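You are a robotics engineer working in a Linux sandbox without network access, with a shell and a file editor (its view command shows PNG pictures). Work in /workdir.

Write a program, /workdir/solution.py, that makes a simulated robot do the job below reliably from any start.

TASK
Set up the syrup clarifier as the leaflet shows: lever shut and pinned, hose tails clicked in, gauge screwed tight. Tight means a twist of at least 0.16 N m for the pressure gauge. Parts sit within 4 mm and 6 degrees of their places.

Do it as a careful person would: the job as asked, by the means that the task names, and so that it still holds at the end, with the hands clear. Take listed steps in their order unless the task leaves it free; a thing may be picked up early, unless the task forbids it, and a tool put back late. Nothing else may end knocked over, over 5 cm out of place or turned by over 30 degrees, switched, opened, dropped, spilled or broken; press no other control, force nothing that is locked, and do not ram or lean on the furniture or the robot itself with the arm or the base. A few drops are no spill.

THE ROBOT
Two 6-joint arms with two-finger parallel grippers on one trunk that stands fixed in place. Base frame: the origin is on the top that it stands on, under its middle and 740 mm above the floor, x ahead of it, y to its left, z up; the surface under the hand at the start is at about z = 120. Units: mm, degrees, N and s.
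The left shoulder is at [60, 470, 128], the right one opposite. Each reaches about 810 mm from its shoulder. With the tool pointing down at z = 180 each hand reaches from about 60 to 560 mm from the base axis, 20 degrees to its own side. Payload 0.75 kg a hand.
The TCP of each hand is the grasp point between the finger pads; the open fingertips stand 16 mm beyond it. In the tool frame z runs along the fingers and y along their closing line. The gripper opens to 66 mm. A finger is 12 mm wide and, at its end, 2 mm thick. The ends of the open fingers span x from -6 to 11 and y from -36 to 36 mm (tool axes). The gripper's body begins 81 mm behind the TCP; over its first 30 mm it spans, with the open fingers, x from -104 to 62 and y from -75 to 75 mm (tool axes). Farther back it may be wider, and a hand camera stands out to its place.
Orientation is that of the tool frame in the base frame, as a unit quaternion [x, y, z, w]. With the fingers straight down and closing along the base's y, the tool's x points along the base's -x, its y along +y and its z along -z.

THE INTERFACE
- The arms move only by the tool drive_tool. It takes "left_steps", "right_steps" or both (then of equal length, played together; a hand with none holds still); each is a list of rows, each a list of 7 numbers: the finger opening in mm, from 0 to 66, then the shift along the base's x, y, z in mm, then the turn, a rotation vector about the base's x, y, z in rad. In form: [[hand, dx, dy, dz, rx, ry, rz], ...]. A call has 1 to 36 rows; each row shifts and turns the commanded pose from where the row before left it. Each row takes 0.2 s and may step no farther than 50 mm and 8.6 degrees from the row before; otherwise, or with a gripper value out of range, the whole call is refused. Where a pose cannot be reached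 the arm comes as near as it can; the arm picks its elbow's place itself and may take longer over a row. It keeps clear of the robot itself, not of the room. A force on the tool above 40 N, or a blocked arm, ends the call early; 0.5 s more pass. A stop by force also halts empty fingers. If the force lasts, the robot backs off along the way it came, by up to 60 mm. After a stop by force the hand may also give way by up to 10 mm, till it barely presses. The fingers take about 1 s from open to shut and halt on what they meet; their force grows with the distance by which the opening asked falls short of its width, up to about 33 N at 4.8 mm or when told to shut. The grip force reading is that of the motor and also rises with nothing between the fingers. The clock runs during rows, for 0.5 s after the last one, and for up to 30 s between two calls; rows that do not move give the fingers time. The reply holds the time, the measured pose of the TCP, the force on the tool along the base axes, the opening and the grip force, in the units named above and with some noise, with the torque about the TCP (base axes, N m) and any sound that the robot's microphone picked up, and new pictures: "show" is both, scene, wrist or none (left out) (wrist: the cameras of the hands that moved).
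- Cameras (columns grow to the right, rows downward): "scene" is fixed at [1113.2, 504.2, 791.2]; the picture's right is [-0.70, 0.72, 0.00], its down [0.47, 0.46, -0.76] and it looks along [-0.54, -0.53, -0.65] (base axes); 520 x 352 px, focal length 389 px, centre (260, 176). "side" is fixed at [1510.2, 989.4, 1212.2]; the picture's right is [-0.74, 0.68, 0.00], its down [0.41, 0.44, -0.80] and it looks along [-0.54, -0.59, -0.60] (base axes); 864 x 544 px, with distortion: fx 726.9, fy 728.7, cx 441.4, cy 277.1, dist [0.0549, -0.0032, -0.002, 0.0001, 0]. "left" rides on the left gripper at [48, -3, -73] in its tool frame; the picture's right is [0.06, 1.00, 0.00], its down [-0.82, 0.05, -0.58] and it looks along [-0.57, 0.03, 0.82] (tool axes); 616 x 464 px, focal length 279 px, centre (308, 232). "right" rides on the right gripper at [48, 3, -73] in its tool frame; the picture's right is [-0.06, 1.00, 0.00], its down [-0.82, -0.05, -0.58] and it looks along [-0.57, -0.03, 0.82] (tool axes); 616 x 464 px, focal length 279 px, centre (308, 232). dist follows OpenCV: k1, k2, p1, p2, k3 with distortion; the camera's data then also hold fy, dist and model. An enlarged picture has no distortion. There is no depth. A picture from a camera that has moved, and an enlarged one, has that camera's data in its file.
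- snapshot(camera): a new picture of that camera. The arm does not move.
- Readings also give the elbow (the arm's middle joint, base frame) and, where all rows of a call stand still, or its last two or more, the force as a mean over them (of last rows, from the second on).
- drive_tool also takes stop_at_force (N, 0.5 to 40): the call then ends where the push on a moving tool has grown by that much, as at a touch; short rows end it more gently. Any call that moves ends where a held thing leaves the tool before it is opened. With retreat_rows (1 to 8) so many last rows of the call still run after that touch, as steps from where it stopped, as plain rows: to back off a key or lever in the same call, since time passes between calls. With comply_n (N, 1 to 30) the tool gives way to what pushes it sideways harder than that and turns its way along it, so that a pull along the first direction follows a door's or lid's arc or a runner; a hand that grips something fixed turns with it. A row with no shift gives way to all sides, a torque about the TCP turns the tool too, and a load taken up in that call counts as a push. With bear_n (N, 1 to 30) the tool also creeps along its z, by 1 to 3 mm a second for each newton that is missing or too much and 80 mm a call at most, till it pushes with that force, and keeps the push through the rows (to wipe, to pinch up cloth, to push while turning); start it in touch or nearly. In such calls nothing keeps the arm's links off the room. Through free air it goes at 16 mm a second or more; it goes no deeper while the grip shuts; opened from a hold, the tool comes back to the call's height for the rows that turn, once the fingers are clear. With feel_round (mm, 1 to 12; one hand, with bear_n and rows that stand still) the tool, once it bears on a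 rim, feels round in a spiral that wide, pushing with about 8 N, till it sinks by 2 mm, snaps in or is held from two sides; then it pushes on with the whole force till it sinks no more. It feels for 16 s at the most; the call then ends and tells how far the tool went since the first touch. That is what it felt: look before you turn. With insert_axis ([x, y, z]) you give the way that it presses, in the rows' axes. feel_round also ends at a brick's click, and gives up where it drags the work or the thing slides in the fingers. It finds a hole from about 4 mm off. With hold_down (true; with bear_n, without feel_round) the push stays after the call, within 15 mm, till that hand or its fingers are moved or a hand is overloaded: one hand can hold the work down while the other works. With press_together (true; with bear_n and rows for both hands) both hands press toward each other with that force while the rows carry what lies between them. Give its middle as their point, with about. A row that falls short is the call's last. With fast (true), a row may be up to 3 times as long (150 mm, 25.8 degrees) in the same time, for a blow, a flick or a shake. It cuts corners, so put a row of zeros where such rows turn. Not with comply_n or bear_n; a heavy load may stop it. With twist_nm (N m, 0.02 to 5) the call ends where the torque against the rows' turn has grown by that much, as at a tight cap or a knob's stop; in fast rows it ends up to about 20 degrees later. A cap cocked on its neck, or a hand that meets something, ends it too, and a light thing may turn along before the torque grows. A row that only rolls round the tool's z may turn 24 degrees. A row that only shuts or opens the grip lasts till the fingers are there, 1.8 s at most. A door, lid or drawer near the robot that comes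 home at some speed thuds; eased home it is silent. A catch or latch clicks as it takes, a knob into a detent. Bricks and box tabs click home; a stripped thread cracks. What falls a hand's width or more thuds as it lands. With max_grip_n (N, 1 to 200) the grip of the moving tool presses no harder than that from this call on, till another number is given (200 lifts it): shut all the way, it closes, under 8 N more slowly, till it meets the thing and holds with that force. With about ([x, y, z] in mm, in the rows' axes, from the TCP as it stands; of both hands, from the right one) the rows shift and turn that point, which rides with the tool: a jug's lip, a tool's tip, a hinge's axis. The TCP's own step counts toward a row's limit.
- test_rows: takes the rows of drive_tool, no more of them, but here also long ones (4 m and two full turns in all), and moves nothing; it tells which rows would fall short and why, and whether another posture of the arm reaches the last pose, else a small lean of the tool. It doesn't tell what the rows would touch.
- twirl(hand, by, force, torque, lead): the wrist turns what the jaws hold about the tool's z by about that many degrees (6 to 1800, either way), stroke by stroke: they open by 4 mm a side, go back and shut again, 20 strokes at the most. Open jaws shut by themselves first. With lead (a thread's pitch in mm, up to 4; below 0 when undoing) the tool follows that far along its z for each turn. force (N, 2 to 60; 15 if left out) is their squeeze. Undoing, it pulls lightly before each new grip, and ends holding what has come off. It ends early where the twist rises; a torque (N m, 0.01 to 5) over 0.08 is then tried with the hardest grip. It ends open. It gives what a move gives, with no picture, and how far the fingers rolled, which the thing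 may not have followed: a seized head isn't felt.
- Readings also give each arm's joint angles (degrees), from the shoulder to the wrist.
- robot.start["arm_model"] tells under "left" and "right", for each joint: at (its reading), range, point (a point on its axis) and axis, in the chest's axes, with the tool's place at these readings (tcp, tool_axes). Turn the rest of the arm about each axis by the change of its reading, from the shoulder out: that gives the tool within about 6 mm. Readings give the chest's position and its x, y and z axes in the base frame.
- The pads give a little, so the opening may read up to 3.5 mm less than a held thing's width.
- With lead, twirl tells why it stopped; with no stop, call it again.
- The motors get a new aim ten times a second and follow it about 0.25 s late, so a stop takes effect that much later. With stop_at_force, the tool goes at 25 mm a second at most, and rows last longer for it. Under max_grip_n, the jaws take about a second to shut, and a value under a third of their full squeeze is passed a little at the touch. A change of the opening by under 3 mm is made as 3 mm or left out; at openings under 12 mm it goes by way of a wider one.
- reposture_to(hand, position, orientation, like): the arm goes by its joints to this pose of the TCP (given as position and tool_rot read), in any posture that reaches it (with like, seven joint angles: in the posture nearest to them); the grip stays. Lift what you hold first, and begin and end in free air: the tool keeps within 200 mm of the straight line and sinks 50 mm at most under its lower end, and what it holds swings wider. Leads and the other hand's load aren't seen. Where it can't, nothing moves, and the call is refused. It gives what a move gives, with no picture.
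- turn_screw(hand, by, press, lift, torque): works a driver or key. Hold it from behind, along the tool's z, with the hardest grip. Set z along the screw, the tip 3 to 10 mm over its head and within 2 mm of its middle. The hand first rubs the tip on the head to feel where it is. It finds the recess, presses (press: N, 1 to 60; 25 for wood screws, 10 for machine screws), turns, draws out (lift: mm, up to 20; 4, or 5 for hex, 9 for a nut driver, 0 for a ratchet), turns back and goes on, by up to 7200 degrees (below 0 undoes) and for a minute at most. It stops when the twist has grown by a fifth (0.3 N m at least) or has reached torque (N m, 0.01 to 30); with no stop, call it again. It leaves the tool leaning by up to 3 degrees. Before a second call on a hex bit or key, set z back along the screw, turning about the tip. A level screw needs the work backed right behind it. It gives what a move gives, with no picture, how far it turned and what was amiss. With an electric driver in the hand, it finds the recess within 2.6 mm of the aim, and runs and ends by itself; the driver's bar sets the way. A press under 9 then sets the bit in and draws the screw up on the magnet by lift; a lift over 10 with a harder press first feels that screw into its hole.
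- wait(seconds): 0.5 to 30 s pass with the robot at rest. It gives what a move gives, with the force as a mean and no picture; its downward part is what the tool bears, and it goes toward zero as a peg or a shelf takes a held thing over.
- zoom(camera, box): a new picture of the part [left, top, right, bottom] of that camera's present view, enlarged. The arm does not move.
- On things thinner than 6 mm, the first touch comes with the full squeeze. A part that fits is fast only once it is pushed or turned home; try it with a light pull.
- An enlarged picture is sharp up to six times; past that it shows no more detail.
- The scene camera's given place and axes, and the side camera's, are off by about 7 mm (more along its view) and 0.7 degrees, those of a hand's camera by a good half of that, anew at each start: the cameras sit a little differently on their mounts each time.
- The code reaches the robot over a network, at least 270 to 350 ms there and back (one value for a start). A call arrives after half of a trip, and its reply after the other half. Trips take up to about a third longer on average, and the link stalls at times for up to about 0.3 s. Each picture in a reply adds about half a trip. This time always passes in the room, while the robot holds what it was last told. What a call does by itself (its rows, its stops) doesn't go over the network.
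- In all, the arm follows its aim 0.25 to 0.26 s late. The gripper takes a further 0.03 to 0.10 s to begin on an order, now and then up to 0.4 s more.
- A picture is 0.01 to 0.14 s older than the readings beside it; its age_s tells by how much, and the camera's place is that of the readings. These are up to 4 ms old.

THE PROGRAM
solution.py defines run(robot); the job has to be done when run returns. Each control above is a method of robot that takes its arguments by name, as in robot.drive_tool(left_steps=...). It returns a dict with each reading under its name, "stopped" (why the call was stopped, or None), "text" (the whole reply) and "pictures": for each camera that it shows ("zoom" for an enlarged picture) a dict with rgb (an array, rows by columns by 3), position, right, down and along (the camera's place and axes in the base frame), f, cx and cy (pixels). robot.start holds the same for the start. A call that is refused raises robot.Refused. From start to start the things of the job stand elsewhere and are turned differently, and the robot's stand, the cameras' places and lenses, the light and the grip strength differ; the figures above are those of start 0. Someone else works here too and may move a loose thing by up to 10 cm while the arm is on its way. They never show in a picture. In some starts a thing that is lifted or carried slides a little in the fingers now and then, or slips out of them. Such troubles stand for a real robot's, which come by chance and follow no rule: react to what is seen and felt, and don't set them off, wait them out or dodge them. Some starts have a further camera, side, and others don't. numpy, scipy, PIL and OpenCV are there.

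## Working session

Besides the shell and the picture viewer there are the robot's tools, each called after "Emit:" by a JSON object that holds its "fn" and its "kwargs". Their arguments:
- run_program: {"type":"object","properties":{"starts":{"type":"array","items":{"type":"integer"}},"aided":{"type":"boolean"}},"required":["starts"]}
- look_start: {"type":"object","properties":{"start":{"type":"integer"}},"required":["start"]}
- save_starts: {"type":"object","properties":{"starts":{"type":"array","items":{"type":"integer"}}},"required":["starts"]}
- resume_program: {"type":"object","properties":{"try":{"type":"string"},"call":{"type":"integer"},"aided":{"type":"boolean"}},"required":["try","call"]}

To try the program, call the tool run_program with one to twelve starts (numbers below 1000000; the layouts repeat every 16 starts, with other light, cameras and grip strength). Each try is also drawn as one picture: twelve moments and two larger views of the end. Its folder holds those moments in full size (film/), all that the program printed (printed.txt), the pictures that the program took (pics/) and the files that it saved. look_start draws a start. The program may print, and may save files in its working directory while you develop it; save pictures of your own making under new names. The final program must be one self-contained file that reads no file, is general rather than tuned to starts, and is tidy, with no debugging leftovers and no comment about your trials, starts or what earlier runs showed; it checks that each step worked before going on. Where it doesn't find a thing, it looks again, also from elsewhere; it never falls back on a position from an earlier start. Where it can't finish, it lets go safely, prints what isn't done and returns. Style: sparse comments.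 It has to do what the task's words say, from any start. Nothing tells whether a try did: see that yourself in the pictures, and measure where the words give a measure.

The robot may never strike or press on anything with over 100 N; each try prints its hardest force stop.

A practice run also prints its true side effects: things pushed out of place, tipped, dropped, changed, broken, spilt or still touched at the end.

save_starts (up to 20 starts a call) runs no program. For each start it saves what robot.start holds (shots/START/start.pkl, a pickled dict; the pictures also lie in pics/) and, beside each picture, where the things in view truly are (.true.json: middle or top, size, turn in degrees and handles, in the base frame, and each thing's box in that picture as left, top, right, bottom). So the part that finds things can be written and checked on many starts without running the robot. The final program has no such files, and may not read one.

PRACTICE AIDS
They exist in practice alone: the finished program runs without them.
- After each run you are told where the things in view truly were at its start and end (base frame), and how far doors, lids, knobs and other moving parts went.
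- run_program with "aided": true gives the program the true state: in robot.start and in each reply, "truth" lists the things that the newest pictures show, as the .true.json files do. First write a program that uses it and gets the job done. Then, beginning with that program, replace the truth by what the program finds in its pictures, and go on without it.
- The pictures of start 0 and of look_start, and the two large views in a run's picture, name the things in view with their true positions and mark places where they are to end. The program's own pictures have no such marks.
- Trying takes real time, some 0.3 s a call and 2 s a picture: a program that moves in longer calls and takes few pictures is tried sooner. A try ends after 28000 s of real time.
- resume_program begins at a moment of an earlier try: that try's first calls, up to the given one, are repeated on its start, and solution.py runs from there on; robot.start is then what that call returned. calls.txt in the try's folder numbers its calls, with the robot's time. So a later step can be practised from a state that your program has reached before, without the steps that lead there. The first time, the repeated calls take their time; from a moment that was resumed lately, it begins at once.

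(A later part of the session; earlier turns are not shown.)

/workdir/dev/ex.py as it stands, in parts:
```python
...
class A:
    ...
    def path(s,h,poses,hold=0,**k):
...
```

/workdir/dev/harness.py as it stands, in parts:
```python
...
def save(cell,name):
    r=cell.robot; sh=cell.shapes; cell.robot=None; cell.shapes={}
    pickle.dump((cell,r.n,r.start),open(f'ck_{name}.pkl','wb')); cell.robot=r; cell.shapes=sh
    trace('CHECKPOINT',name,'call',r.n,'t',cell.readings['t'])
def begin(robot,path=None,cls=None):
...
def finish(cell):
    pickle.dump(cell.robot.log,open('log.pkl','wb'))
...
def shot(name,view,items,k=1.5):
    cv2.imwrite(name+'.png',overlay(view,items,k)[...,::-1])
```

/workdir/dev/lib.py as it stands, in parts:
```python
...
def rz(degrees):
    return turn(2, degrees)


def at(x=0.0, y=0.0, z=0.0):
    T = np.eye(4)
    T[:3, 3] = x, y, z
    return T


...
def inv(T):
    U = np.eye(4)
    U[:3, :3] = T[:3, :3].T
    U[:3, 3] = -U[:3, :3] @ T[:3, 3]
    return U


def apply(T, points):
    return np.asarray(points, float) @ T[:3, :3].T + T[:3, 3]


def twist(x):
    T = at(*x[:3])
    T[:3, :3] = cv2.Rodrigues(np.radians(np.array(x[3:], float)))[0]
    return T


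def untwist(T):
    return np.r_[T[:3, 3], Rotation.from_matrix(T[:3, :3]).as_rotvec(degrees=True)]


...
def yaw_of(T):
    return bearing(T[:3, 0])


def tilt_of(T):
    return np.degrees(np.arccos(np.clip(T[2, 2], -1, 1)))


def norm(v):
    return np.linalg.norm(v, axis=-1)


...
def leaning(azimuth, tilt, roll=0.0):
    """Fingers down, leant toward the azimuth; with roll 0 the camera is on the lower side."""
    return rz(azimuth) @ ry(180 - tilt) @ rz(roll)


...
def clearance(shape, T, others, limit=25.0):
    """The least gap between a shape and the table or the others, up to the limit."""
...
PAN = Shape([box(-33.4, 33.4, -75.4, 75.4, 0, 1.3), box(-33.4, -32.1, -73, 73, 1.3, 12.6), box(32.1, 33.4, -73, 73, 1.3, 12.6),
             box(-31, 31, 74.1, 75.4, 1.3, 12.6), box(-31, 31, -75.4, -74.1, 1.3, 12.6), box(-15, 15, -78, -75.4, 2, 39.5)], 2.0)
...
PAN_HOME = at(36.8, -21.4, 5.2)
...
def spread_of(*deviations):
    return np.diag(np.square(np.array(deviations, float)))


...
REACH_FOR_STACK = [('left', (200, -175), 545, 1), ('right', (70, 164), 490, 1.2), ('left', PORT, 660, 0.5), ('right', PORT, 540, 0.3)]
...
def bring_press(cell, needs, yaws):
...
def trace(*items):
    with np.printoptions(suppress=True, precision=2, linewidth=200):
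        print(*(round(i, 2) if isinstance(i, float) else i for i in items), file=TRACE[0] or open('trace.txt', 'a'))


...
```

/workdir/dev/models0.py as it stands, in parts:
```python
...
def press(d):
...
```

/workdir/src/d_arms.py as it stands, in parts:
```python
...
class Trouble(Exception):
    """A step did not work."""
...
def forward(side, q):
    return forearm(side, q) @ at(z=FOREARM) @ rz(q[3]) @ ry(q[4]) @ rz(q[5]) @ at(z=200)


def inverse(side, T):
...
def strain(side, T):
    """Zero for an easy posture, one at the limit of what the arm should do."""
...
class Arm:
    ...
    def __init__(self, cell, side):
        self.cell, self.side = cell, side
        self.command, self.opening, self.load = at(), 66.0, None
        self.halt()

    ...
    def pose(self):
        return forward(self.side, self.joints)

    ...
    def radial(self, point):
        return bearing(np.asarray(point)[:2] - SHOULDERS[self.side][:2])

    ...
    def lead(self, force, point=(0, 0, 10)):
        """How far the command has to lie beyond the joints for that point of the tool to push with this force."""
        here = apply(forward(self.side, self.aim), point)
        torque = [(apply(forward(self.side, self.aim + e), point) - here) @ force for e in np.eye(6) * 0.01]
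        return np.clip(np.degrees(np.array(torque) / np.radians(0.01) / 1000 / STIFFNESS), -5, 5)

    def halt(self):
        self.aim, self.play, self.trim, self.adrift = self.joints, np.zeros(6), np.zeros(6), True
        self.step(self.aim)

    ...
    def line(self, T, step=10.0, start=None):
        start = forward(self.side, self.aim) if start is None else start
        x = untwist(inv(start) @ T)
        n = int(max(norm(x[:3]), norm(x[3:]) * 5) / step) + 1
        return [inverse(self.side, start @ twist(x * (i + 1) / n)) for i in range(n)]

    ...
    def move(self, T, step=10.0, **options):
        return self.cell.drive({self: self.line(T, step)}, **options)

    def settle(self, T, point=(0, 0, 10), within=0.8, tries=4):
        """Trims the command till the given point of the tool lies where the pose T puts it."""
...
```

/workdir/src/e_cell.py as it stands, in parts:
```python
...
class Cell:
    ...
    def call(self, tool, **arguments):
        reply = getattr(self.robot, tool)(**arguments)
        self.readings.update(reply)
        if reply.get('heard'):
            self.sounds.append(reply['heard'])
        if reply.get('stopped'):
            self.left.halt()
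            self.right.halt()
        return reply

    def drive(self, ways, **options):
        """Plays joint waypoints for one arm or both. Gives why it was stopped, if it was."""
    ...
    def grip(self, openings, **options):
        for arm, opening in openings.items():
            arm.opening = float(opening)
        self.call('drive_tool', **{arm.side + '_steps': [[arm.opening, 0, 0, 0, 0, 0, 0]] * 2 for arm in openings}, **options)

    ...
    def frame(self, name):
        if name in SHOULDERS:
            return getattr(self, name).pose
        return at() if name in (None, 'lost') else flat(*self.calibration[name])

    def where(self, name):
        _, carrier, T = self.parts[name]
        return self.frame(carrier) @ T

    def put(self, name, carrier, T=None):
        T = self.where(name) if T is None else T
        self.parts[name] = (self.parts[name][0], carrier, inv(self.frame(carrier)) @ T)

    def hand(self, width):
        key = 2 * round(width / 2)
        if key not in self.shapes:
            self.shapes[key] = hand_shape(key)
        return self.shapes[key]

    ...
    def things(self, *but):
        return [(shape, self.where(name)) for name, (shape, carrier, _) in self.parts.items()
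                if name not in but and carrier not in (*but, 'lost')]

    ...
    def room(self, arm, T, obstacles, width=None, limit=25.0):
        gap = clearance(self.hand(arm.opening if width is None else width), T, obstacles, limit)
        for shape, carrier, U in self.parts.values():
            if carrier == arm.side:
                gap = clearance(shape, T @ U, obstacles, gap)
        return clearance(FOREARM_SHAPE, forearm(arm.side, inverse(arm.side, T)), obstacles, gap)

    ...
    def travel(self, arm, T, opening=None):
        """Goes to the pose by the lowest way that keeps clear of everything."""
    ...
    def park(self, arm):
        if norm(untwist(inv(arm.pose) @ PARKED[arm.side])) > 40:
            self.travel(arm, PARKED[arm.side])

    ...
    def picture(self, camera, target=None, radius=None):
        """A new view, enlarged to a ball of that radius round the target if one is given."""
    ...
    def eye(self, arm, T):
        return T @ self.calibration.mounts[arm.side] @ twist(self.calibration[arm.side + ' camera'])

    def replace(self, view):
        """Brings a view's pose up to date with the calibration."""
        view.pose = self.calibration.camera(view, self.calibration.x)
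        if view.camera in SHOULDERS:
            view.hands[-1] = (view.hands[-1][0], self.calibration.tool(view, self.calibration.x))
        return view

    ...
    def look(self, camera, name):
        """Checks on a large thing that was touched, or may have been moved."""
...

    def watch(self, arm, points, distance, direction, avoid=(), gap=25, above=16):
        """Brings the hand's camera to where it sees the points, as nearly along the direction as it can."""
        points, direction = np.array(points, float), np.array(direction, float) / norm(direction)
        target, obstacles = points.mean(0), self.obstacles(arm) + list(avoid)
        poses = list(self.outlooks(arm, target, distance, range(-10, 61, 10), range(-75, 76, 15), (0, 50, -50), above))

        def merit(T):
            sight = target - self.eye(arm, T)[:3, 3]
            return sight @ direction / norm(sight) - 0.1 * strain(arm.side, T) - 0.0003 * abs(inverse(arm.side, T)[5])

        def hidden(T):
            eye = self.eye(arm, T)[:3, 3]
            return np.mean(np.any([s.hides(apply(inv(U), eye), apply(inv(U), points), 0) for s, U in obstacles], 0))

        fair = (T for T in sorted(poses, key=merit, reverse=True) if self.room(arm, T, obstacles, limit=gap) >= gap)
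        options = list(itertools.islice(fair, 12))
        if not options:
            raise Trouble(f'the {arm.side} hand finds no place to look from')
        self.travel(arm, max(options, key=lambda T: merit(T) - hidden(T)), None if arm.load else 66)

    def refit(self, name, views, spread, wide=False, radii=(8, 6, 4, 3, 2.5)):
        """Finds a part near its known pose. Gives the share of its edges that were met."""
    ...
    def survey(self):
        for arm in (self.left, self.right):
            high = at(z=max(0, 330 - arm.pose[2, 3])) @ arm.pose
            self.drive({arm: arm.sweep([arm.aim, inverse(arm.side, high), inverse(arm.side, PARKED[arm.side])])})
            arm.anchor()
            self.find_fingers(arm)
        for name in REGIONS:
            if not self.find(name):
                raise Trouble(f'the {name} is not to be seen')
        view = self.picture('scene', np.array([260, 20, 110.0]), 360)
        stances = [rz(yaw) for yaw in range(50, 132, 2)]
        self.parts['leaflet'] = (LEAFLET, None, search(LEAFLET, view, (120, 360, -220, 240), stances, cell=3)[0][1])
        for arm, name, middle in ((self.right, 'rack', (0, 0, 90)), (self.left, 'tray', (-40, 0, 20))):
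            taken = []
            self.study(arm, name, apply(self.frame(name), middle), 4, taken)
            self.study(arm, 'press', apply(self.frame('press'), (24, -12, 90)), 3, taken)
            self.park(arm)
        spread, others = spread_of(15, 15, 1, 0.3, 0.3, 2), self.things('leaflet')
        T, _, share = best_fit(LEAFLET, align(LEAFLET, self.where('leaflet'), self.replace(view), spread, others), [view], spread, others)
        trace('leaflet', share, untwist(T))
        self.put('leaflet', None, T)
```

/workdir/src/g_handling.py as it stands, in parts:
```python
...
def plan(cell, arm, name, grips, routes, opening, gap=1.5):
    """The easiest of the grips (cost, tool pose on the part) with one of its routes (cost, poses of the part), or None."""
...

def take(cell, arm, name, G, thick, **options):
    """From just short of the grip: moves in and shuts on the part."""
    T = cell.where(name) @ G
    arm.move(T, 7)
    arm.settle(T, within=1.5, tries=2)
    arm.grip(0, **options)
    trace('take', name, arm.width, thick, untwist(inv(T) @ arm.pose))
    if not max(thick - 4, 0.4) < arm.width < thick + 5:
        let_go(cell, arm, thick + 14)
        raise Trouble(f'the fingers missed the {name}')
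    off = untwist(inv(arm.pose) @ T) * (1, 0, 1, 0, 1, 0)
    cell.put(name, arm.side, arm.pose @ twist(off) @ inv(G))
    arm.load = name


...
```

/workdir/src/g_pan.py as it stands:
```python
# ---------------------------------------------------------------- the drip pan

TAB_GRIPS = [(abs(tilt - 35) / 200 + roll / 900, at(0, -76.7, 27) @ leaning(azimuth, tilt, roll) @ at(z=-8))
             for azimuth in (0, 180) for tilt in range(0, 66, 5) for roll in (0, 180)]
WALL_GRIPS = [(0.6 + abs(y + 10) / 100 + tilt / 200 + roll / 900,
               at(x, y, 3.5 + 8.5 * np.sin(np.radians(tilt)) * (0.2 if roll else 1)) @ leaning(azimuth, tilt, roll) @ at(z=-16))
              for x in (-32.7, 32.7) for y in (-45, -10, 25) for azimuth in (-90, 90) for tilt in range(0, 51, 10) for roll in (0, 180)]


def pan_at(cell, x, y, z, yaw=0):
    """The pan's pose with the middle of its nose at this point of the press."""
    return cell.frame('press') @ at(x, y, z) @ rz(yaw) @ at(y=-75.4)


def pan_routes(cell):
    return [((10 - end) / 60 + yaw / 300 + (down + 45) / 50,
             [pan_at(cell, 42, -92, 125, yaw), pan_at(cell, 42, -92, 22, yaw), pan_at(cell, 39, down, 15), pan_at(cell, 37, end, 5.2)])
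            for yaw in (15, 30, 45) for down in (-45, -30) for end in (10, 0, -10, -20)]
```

```bash
cd /workdir; python3 - <<'E'
p='src/e_cell.py'; s=open(p).read()
s=s.replace("""    def watch(self, arm, points, distance, direction, avoid=(), gap=25, above=16):
        \"\"\"Brings the hand's camera to where it sees the points, as nearly along the direction as it can.\"\"\"""",
"""    def watch(self, arm, points, distance, direction, avoid=(), gap=25, above=16, unlike=()):
        \"\"\"Brings the hand's camera to where it sees the points, as nearly along the direction as it can, unlike earlier views.\"\"\"""")
s=s.replace("""            sight = target - self.eye(arm, T)[:3, 3]
            return sight @ direction / norm(sight) - 0.1 * strain(arm.side, T) - 0.0003 * abs(inverse(arm.side, T)[5])""",
"""            eye = self.eye(arm, T)[:3, 3]
            alike = sum(max(0, 0.55 - norm(eye - view.pose[:3, 3]) / distance) for view in unlike)
            return (target - eye) @ direction / distance - 4 * alike - 0.1 * strain(arm.side, T) - 0.0003 * abs(inverse(arm.side, T)[5])""")
s=s.replace("""        if reply.get('stopped'):
            self.left.halt()
            self.right.halt()
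        return reply
""","""        for arm in (self.left, self.right):
            if reply.get('stopped'):
                arm.halt()
            if arm.load and arm.width < arm.held - 2.5:
                name, arm.load = arm.load, None
                self.put(name, 'lost')
                raise Trouble(f'the {name} has slipped out of the fingers')
        return reply
""")
open(p,'w').write(s)
p='src/d_arms.py'; s=open(p).read()
s=s.replace("self.command, self.opening, self.load = at(), 66.0, None","self.command, self.opening, self.load, self.held = at(), 66.0, None, 0.0")
open(p,'w').write(s)

p='src/f_loose.py'; s=open(p).read()
s=s.rstrip()+'''


def two_views(cell, target, distance, aside, radius=None):
    views = []
    for a in (-aside, aside):
        direction = rz(cell.left.radial(target) + a)[:3, 0] * 0.6 - (0, 0, 1)
        cell.watch(cell.left, [target], distance, direction, gap=40, unlike=views)
        views.append(cell.picture('left', target if radius else None, radius))
    return views


def seek(cell, name):
    """Finds a loose part: where it was last, else all over the table."""
    shape, carrier, _ = cell.parts[name]
    guess, resolve = (guess_pan, resolve_pan) if name == 'pan' else (guess_small, resolve_small)

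    def guesses():
        if carrier != 'lost':
            yield last
        for x in (-50, -190, 90):
            cell.park(cell.left)
            middle = apply(cell.frame('tray'), (x, 0, 20))
            yield from guess(cell, name, [cell.picture('scene', middle, 220)] + two_views(cell, middle, 260, 30))

    last = cell.where(name)
    cell.put(name, 'lost')
    for T in guesses():
        views = two_views(cell, apply(T, shape.middle), 200, 50, 110)
        for U in itertools.chain([T], (U for _ in range(name != 'pan') for U in guess(cell, name, views)[:2])):
            U, share = resolve(cell, name, U, views)
            trace('seek', name, share, apply(U, shape.middle), yaw_of(U), tilt_of(U))
            shot(f'seek{name}{cell.robot.n}', views[1], [(shape, U)], 1)
            if share > 0.47:
                return cell.put(name, None, U)
    raise Trouble(f'the {name} is not to be found')


'''
open(p,'w').write(s)

p='src/g_handling.py'; s=open(p).read()
i=s.index('def take')
s=s[:i]+'''def expect(cell, name, views, spread):
    """Makes sure that a part is about where it should be, and takes its pose from the views."""
    if cell.refit(name, views, spread) < 0.55 and cell.refit(name, views, 3 * spread, wide=True) < 0.4:
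        shot(f'missing{name}{cell.robot.n}', views[0], cell.things(), 1)
        raise Trouble(f'the {name} is not where it should be')


def take(cell, arm, name, G, thick, spare=10):
    """Goes to the part, looks at it once more, shuts on it and lifts it a little."""
    carrier, T = cell.parts[name][1], cell.where(name) @ G @ at(z=-45)
    cell.travel(arm, T, next((w for w in (66, 50) if cell.room(arm, T, cell.obstacles(arm), w) > 8), thick + spare))
    view = cell.look(arm.side, carrier) if carrier else cell.picture(arm.side)
    expect(cell, name, [view], spread_of(1.5, 1.5, 0.3, 0.5, 0.5, 0.5) if carrier else spread_of(2, 2, 2, 2, 2, 2))
    shot(f'take{name}{cell.robot.n}', view, cell.things(), 1)
    T = cell.where(name) @ G
    arm.grip(thick + spare)
    arm.move(T @ at(z=-22), 7)
    arm.settle(T @ at(z=-22), within=1.2, tries=2)
    arm.move(T, 5)
    arm.settle(T, within=1.2, tries=2)
    arm.grip(0)
    trace('take', name, arm.width, thick, untwist(inv(T) @ arm.pose))
    if not thick - 4 < arm.width < thick + 5:
        let_go(cell, arm, thick + spare)
        raise Trouble(f'the fingers missed the {name}')
    off = untwist(inv(arm.pose) @ T) * (1, 0, 1, 0, 1, 0)
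    cell.put(name, arm.side, arm.pose @ twist(off) @ inv(G))
    arm.load, arm.held = name, arm.width
    arm.move(at(z=32) @ forward(arm.side, arm.aim), 5)


def tool_for(cell, name, X):
    """The tool's pose that has the part in the hand at X."""
    return X @ inv(cell.parts[name][2])


def carry(cell, arm, X, stride=15):
    """Moves the held part straight to X in short calls. Gives whether it got there without being held back."""
    way = arm.line(tool_for(cell, arm.load, X), stride / 3)
    for i in range(0, len(way), 3):
        before = arm.pose[:3, 3]
        stopped = cell.drive({arm: way[i:i + 3]})
        lag = forward(arm.side, arm.aim)[:3, 3] - arm.pose[:3, 3]
        trace('     carry', cell.where(arm.load)[:3, 3], lag, arm.force)
        if stopped or (norm(lag) > 8 and norm(arm.pose[:3, 3] - before) < 0.6 * stride):
            return False
    return True


def let_go(cell, arm, opening, carrier=None, X=None, back=45):
    if arm.load:
        cell.put(arm.load, carrier, X)
        arm.load = None
    arm.grip(opening)
    arm.trim = np.zeros(6)
    arm.move(arm.pose @ at(z=-back), 10)


def resting_places(cell, name, stances):
    """Routes that set the part down on the free table beyond the tray; the stances are as seen from the left shoulder."""
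    shape, routes = cell.parts[name][0], []
    others = [(other, at(z=30) @ T) for other, T in cell.things(name)]
    for x, y, U in itertools.product((95, 140, 185), range(-90, 151, 40), stances):
        point = apply(cell.frame('tray'), (x, y, 0))
        Y = at(*point) @ rz(cell.left.radial(point)) @ U
        if x + shape.radius < 240 and clearance(shape, at(z=30) @ Y, others, 30) > 22:
            routes.append([at(z=45) @ Y, Y])
    return routes


def set_aside(cell, name, grips, routes, thick):
    """Moves a part with the left hand by one of the routes."""
    arm = cell.left
    found = plan(cell, arm, name, grips, lambda G: routes, thick + 10, 0.5)
    if not found:
        raise Trouble(f'the left hand finds no grip on the {name}')
    G, (above, Y) = found
    take(cell, arm, name, G, thick)
    expect(cell, name, [cell.picture('left')], spread_of(2, 2, 2, 3, 3, 3))
    cell.travel(arm, tool_for(cell, name, above))
    expect(cell, name, [cell.picture('left')], spread_of(2, 2, 2, 3, 3, 3))
    carry(cell, arm, at(z=-1) @ Y)
    let_go(cell, arm, thick + 12, None, Y)


'''
open(p,'w').write(s)

p='src/g_pan.py'; s=open(p).read()
s=s.rstrip()+'''


def stage_pan(cell):
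    """Lays the pan out of the press's way, turned so that the left hand can take its tab from the side."""
    seek(cell, 'pan')
    wanted = [G @ at(z=z) for _, G in TAB_GRIPS if G[0, 2] < -0.7 and G[0, 2] > -0.84 and G[2, 0] < 0 for z in (0, -45)]
    routes = [(max(strain('left', route[-1] @ G) for G in wanted), route)
              for route in resting_places(cell, 'pan', [rz(yaw) for yaw in range(135, 226, 15)])]
    set_aside(cell, 'pan', TAB_GRIPS + WALL_GRIPS, sorted(routes, key=lambda r: r[0])[:25], 2)


def lay_pan(cell):
    """Sets the pan down with its nose in the guide."""
    arm = cell.left
    routes = pan_routes(cell)
    found = plan(cell, arm, 'pan', TAB_GRIPS, lambda G: routes, 12)
    if not found:
        stage_pan(cell)
        raise Trouble('the pan lay out of reach')
    G, route = found
    route = [inv(cell.frame('press')) @ Y for Y in route]
    take(cell, arm, 'pan', G, 2.6)
    expect(cell, 'pan', [cell.picture('left')], spread_of(2, 2, 2, 3, 3, 3))
    cell.travel(arm, tool_for(cell, 'pan', cell.frame('press') @ route[0]))
    for i, Y in enumerate(route[1:]):
        if i < 2:
            view = cell.look('left', 'press')
            expect(cell, 'pan', [view], spread_of(2, 2, 2, 3, 3, 3))
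            shot(f'pan{i}', view, cell.things(), 1)
        if i == 2:
            arm.settle(tool_for(cell, 'pan', cell.frame('press') @ route[2]), apply(cell.parts['pan'][2], (0, 75, 0)))
            carry(cell, arm, at(z=-10) @ cell.frame('press') @ route[2])
        if not carry(cell, arm, cell.frame('press') @ Y):
            raise Trouble('the pan caught on its way in')
    let_go(cell, arm, 12, 'press')


def see_pan(cell):
    """The pan's pose against its place in the press."""
    P = cell.frame('press')
    cell.watch(cell.left, apply(cell.where('pan'), [(0, -77, 30), (0, -40, 10)]), 220, P[:3, :3] @ (-0.5, 0.5, -1))
    view = cell.look('left', 'press')
    expect(cell, 'pan', [view], spread_of(2, 3, 1, 2, 1, 2))
    shot(f'seepan{cell.robot.n}', view, cell.things(), 1)
    X = inv(cell.frame('press') @ PAN_HOME) @ cell.where('pan')
    trace('pan at', untwist(X))
    return X


def push_pan(cell, short):
    """Shut fingers push the tab till the nose is at the back stop."""
    arm, home, obstacles = cell.left, cell.frame('press') @ PAN_HOME, cell.obstacles(cell.left, 'pan')
    stances = [at(0, -78, 18) @ leaning(azimuth, tilt, roll) @ at(-3.5, 0, -16)
               for azimuth in range(140, 221, 10) for tilt in range(10, 71, 10) for roll in (0, 90, -90, 180)]
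    effort = lambda G: max(strain('left', home @ at(y=y) @ G) for y in (0, -short - 15))
    for G in sorted((G for G in stances if effort(G) < 1), key=lambda G: effort(G) + max(0, -G[1, 2])):
        G = next(at(y=-d) @ G for d in np.arange(0, 60, 0.5) if clearance(cell.hand(0), at(y=-d, z=5) @ G, [(PAN, at(z=5))], 1) > 0)
        if all(cell.room(arm, home @ at(y=y) @ G, obstacles, 0, 4) > 3 for y in (3, -short / 2, -short - 15)):
            break
    else:
        raise Trouble('the left hand finds no room to push the pan')
    trace('push', G[:3, 3], G[:3, 2], effort(G))
    start = home @ at(y=-short - 15) @ G
    cell.travel(arm, at(z=45) @ start, 0)
    arm.move(start, 8)
    arm.settle(start, within=1.5, tries=2)
    arm.move(home @ at(y=1) @ G, 4)
    arm.trim = arm.trim + arm.lead(3 * home[:3, 1])
    cell.drive({arm: [arm.aim] * 2})
    trace('pushed', untwist(inv(home @ G) @ arm.pose), apply(inv(home), arm.pose[:3, 3]) - G[:3, 3])
    cell.put('pan', 'press', home @ at(y=min(0, apply(inv(home), arm.pose[:3, 3])[1] - G[1, 3])))
    arm.trim = np.zeros(6)
    arm.move(home @ at(y=-25) @ G, 8)
    arm.move(home @ at(y=-40, z=35) @ G, 10)


def slide_pan(cell):
    if cell.parts['pan'][1] != 'press':
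        seek(cell, 'pan')
        lay_pan(cell)
    for _ in range(3):
        X = see_pan(cell)
        if X[1, 3] > -2 and tilt_of(X) < 3:
            return
        push_pan(cell, -X[1, 3])
    raise Trouble('the pan does not go home')


'''
open(p,'w').write(s)
E
python3 dev/build.py
cat > solution.py <<'E'
import sys; sys.path.insert(0,'/workdir/dev')
from harness import *
def run(robot):
    c=begin(robot)
    try:
        c.survey(); save(c,'survey')
        seek(c,'pan'); seek(c,'pin'); save(c,'seen')
        stage_pan(c); save(c,'staged')
        bring_press(c,REACH_FOR_STACK,range(100,131,3)); save(c,'press')
        slide_pan(c); save(c,'pan')
    except Trouble as e: print('TROUBLE',e)
    finally: finish(c)
E
```

```text
(no output)
```

Emit:
{"fn": "run_program", "kwargs": {"starts": [0,5]}}

```text
start 0: the program crashed; ended at 377 s after 154 calls; force stops 0; side effects: none; picture: runs/028_start0/film.png
truly, at the start (base frame, mm): syrup clarifier middle [540.0, 5.0, 71.0], turned 90.0 degrees; filter pad middle [560.0, -176.0, 80.0], turned 90.0 degrees; hollow frame middle [560.0, -344.0, 80.0], turned 90.0 degrees; filter pad middle [560.0, -210.0, 80.0], turned 90.0 degrees; ribbed plate middle [560.0, -377.0, 80.0], turned 90.0 degrees; filter pad middle [560.0, -243.0, 80.0], turned 90.0 degrees; hollow frame middle [560.0, -310.0, 80.0], turned 90.0 degrees; filter pad middle [560.0, -277.0, 80.0], turned 90.0 degrees; end plate middle [560.0, -411.0, 80.0], turned 90.0 degrees; drip pan middle [501.0, 220.0, 31.0], turned 44.0 degrees; lock pin middle [622.0, 363.0, 19.0], turned -98.0 degrees; hose tail middle [602.0, 332.0, 53.0], turned 75.0 degrees; hose tail middle [553.0, 345.0, 53.0], turned 75.0 degrees;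 pressure gauge middle [495.0, 361.0, 65.0], turned 75.0 degrees; lamp battery middle [320.0, -720.0, 141.0], turned 94.0 degrees; lamp battery middle [320.0, -800.0, 141.0], turned 97.0 degrees
truly, at the end (base frame, mm): syrup clarifier middle [470.0, 3.0, 71.0], turned 112.0 degrees; filter pad middle [560.0, -176.0, 80.0], turned 90.0 degrees; hollow frame middle [560.0, -344.0, 80.0], turned 90.0 degrees; filter pad middle [560.0, -210.0, 80.0], turned 90.0 degrees; ribbed plate middle [560.0, -377.0, 80.0], turned 90.0 degrees; filter pad middle [560.0, -243.0, 80.0], turned 90.0 degrees; hollow frame middle [560.0, -310.0, 80.0], turned 90.0 degrees; filter pad middle [560.0, -277.0, 80.0], turned 90.0 degrees; end plate middle [560.0, -411.0, 80.0], turned 90.0 degrees; drip pan middle [528.0, 37.0, 26.0], turned 112.0 degrees; lock pin middle [622.0, 363.0, 19.0], turned -98.0 degrees; hose tail middle [602.0, 332.0, 53.0], turned 75.0 degrees; hose tail middle [553.0, 345.0, 53.0], turned 75.0 degrees; pressure gauge middle [495.0, 361.0, 65.0], turned 75.0 degrees; cam lever middle [415.0, 88.0, 103.0], turned to 0.0 degrees (shut 0.0, open 120.0); clarifier fittings board middle [555.0, 293.0, 21.0], turned 75.0 degrees
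truly, parts that move: cam lever turns from 0 (shut) to 120 (open) degrees: 0 at the start, 0 to 0 on the way, 0 at the end
Traceback (most recent call last):
  File "solution.py", line 10, in run
    slide_pan(c); save(c,'pan')
    ~~~~~~~~~^^^
  File "/workdir/dev/lib.py", line 1488, in slide_pan
    push_pan(cell, -X[1, 3])
    ~~~~~~~~^^^^^^^^^^^^^^^^
  File "/workdir/dev/lib.py", line 1460, in push_pan
    G = next(at(y=-d) @ G for d in np.arange(0, 60, 0.5) if clearance(cell.hand(0), at(y=-d, z=5) @ G, [(PAN, at(z=5))], 1) > 0)
StopIteration

start 5: the program crashed; ended at 401 s after 154 calls; force stops 0; side effects: none; picture: runs/028_start5/film.png
truly, at the start (base frame, mm): syrup clarifier middle [468.0, 3.0, 71.0], turned 89.0 degrees; filter pad middle [504.0, -181.0, 80.0], turned 87.0 degrees; hollow frame middle [495.0, -348.0, 80.0], turned 87.0 degrees; filter pad middle [502.0, -214.0, 80.0], turned 87.0 degrees; ribbed plate middle [493.0, -381.0, 80.0], turned 87.0 degrees; filter pad middle [500.0, -247.0, 80.0], turned 87.0 degrees; hollow frame middle [497.0, -314.0, 80.0], turned 87.0 degrees; filter pad middle [498.0, -281.0, 80.0], turned 87.0 degrees; end plate middle [491.0, -415.0, 80.0], turned 87.0 degrees; drip pan middle [559.0, 229.0, 30.0], turned 72.0 degrees; lock pin middle [386.0, 269.0, 19.0], turned 163.0 degrees; hose tail middle [481.0, 374.0, 53.0], turned 87.0 degrees; hose tail middle [431.0, 376.0, 53.0], turned 87.0 degrees; pressure gauge middle [372.0, 379.0, 65.0], turned 87.0 degrees; clarifier leaflet middle [199.0, 18.0, 133.0], turned 89.0 degrees; cam lever middle [450.0, 104.0, 103.0], turned to 0.0 degrees (shut 0.0, open 120.0)
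truly, at the end (base frame, mm): syrup clarifier middle [427.0, 10.0, 71.0], turned 109.0 degrees; filter pad middle [504.0, -181.0, 80.0], turned 87.0 degrees; hollow frame middle [495.0, -348.0, 80.0], turned 87.0 degrees; filter pad middle [502.0, -214.0, 80.0], turned 87.0 degrees; ribbed plate middle [493.0, -381.0, 80.0], turned 87.0 degrees; filter pad middle [500.0, -247.0, 80.0], turned 87.0 degrees; hollow frame middle [497.0, -314.0, 80.0], turned 87.0 degrees; filter pad middle [498.0, -281.0, 80.0], turned 87.0 degrees; end plate middle [491.0, -415.0, 80.0], turned 87.0 degrees; drip pan middle [487.0, 45.0, 26.0], turned 110.0 degrees; lock pin middle [386.0, 269.0, 19.0], turned 163.0 degrees; hose tail middle [481.0, 374.0, 53.0], turned 87.0 degrees; hose tail middle [431.0, 376.0, 53.0], turned 87.0 degrees; pressure gauge middle [372.0, 379.0, 65.0], turned 87.0 degrees; cam lever middle [376.0, 98.0, 103.0], turned to 0.0 degrees (shut 0.0, open 120.0); clarifier fittings board middle [444.0, 325.0, 21.0], turned 87.0 degrees
truly, parts that move: cam lever turns from 0 (shut) to 120 (open) degrees: 0 at the start, 0 to 0 on the way, 0 at the end
Traceback (most recent call last):
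  File "solution.py", line 10, in run
    slide_pan(c); save(c,'pan')
    ~~~~~~~~~^^^
  File "/workdir/dev/lib.py", line 1488, in slide_pan
    push_pan(cell, -X[1, 3])
    ~~~~~~~~^^^^^^^^^^^^^^^^
  File "/workdir/dev/lib.py", line 1460, in push_pan
    G = next(at(y=-d) @ G for d in np.arange(0, 60, 0.5) if clearance(cell.hand(0), at(y=-d, z=5) @ G, [(PAN, at(z=5))], 1) > 0)
StopIteration
```

```bash
cd /workdir; grep -v -E '^observe|travel|anchored|^drag' runs/028_start0/trace.txt | cut -c1-190; ls runs/028_start0
```

```text
fingers 0.57 [ 9.66  1.25 -3.37 -0.05  0.49  0.06]
fingers 0.53 [ 0.08  1.95 -1.95 -0.05  0.02  0.09]
find press 1.74 [524. -12.  88.]
find rack 1.57 [ 552. -290.   88.]
find tray 1.39 [570. 350.  72.]
leaflet 0.78 [248.06 121.55  -0.56   0.25  -0.26  86.01]
CHECKPOINT survey call 48 t 154.7
pan guess 0.72 [502.77 216.74  10.69]
pan guess 0.41 [600.56 341.79  -2.3 ]
  tabs [0.7703081232492998, 0.3416666666666667] [0.7224334600760456, 0.6737120211360634]
seek pan 0.72 [503.35 216.22  31.99] 43.65 0.86
blobs pin (np.float32(0.7892932), array([608., 358.,  20.])) (np.float32(0.6645157), array([560., 150.,  48.])) (np.float32(0.58522), array([632., 348.,  20.]))
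seek pin 0.71 [626.46 358.66  19.12] 153.13 88.56
CHECKPOINT seen call 67 t 202.2
  tabs [0.8277777777777777, 0.32222222222222224] [0.7315224257738471, 0.6649145860709592]
seek pan 0.73 [503.37 216.22  31.99] 43.68 0.88
plan pan 0.65 tilts 9.55 10.0 grip [32.7  -7.22 20.73] [ 0.   -0.17 -0.98] to [465.15 513.12   0.  ]
refit pan 0.84 [0.47 0.93 1.17 0.   0.13 0.11]
take pan 2.0 2 [-0.58 -0.53  0.73  0.14 -0.18  0.34]
refit pan 0.71 [ 0.37 -0.61  0.33 -0.28 -1.28 -0.02]
refit pan 0.54 [ 0.47 -0.07  0.49  0.13 -0.5   0.13]
refit pan 0.58 [ 1.71  0.83  0.57  2.12 -2.1  -0.06]
     carry [464.14 515.29  31.6 ] [-0.41 -1.47  0.22] [0.3 0.7 0.8]
     carry [465.11 514.44  18.12] [-0.85 -0.97 -0.39] [ 1.4 -0.2  1.1]
     carry [466.38 513.75   5.64] [-1.49 -0.56 -1.98] [-0.1 -0.9  5.1]
     carry [467.92 513.91   5.67] [-2.76 -0.8  -6.64] [-4.9 -1.6 18.7]
CHECKPOINT staged call 90 t 250.9
press off [475.  -1. 112.] [ 66.29   1.28 -22.44]
held [(9.0, 7.4), (41.2, 33)]
press off [475.  -1. 112.] [-4.39 -0.3  -1.1 ]
CHECKPOINT press call 108 t 293.3
  tabs [0.7165354330708661, 0.22483221476510068] [0.6791255289139634, 0.6415362731152204]
seek pan 0.68 [470.81 515.79  21.49] 141.29 0.43
plan pan 0.68 tilts 60.42 60.0 grip [  6.93 -76.7   31.  ] [-0.87  0.   -0.5 ] to [524.74  33.28   5.2 ]
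refit pan 0.76 [ 0.41  0.32  0.13 -0.07  0.06 -0.23]
take pan 2.3 2.6 [-0.48  1.28  0.87 -0.2  -0.02  0.06]
refit pan 0.71 [ 1.04 -0.32  0.17 -0.35  0.01 -0.24]
refit pan 0.68 [-0.57 -0.4   0.03 -0.08  0.11  0.06]
     carry [599.33  87.36 109.7 ] [ 0.68  0.97 -0.08] [0.8 0.3 1.8]
     carry [599.14  86.8   94.33] [0.49 1.98 0.24] [ 0.8 -0.3  1.8]
     carry [599.52  87.04  80.4 ] [ 0.05  1.61 -0.52] [ 0.6 -0.6  2.3]
     carry [598.65  87.72  65.66] [ 0.78  0.93 -0.55] [ 1.3 -0.8  1.4]
     carry [598.94  87.69  50.13] [0.36 0.95 0.22] [1.  0.2 1.8]
     carry [599.34  88.21  35.6 ] [-0.05  0.26 -0.01] [ 2.  -0.5  0.5]
     carry [599.49  88.38  19.66] [-0.34  0.1   1.17] [0.8 0.2 0.7]
refit pan 0.74 [-0.99  0.02 -0.49 -0.08 -0.53  0.47]
     carry [593.13  80.67  17.22] [-0.15 -0.08  1.99] [-5.9  2.4  0. ]
     carry [585.93  73.54  15.46] [0.31 0.2  2.78] [-7.   1.7  0. ]
     carry [578.54  68.13  13.22] [ 1.18 -1.23  4.08] [-6.3  3.2  1.1]
     carry [573.69  61.25  13.97] [-0.15 -1.33  2.33] [-7.1  1.9  1.4]
     carry [567.78  55.55  11.63] [-0.2  -2.37  3.34] [-7.4  2.5  0.6]
     carry [565.17  53.3   11.1 ] [ 0.31 -2.07  3.45] [-6.8  3.1 -0.3]
     carry [567.19  50.41   7.55] [-1.36  0.16 -3.09] [-3.2  1.4  1.3]
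     carry [555.47  45.47   6.63] [-2.32 -0.58 -1.14] [ 9.  -3.9 -3. ]
     carry [544.76  40.27   6.74] [-3.77 -1.09 -1.37] [ 8.9 -3.6 -2. ]
     carry [531.49  34.46   7.16] [-2.88 -0.44 -2.01] [ 7.7 -2.3 -3. ]
     carry [528.58  33.12   7.21] [-4.06 -1.08 -1.92] [ 8.  -2.9 -2.2]
refit pan 0.78 [-0.12  0.66 -0.69 -0.44 -0.28 -0.63]
pan at [ -1.21 -57.56   1.32  -0.39  -0.11  -0.07]
calls.txt
ck_press.pkl
ck_seen.pkl
ck_staged.pkl
ck_survey.pkl
film
film.png
log.pkl
pan0.png
pan1.png
pics
printed.txt
seekpan112.png
seekpan57.png
seekpan71.png
seekpin67.png
seepan154.png
solution.py
takepan114.png
takepan73.png
trace.txt
```

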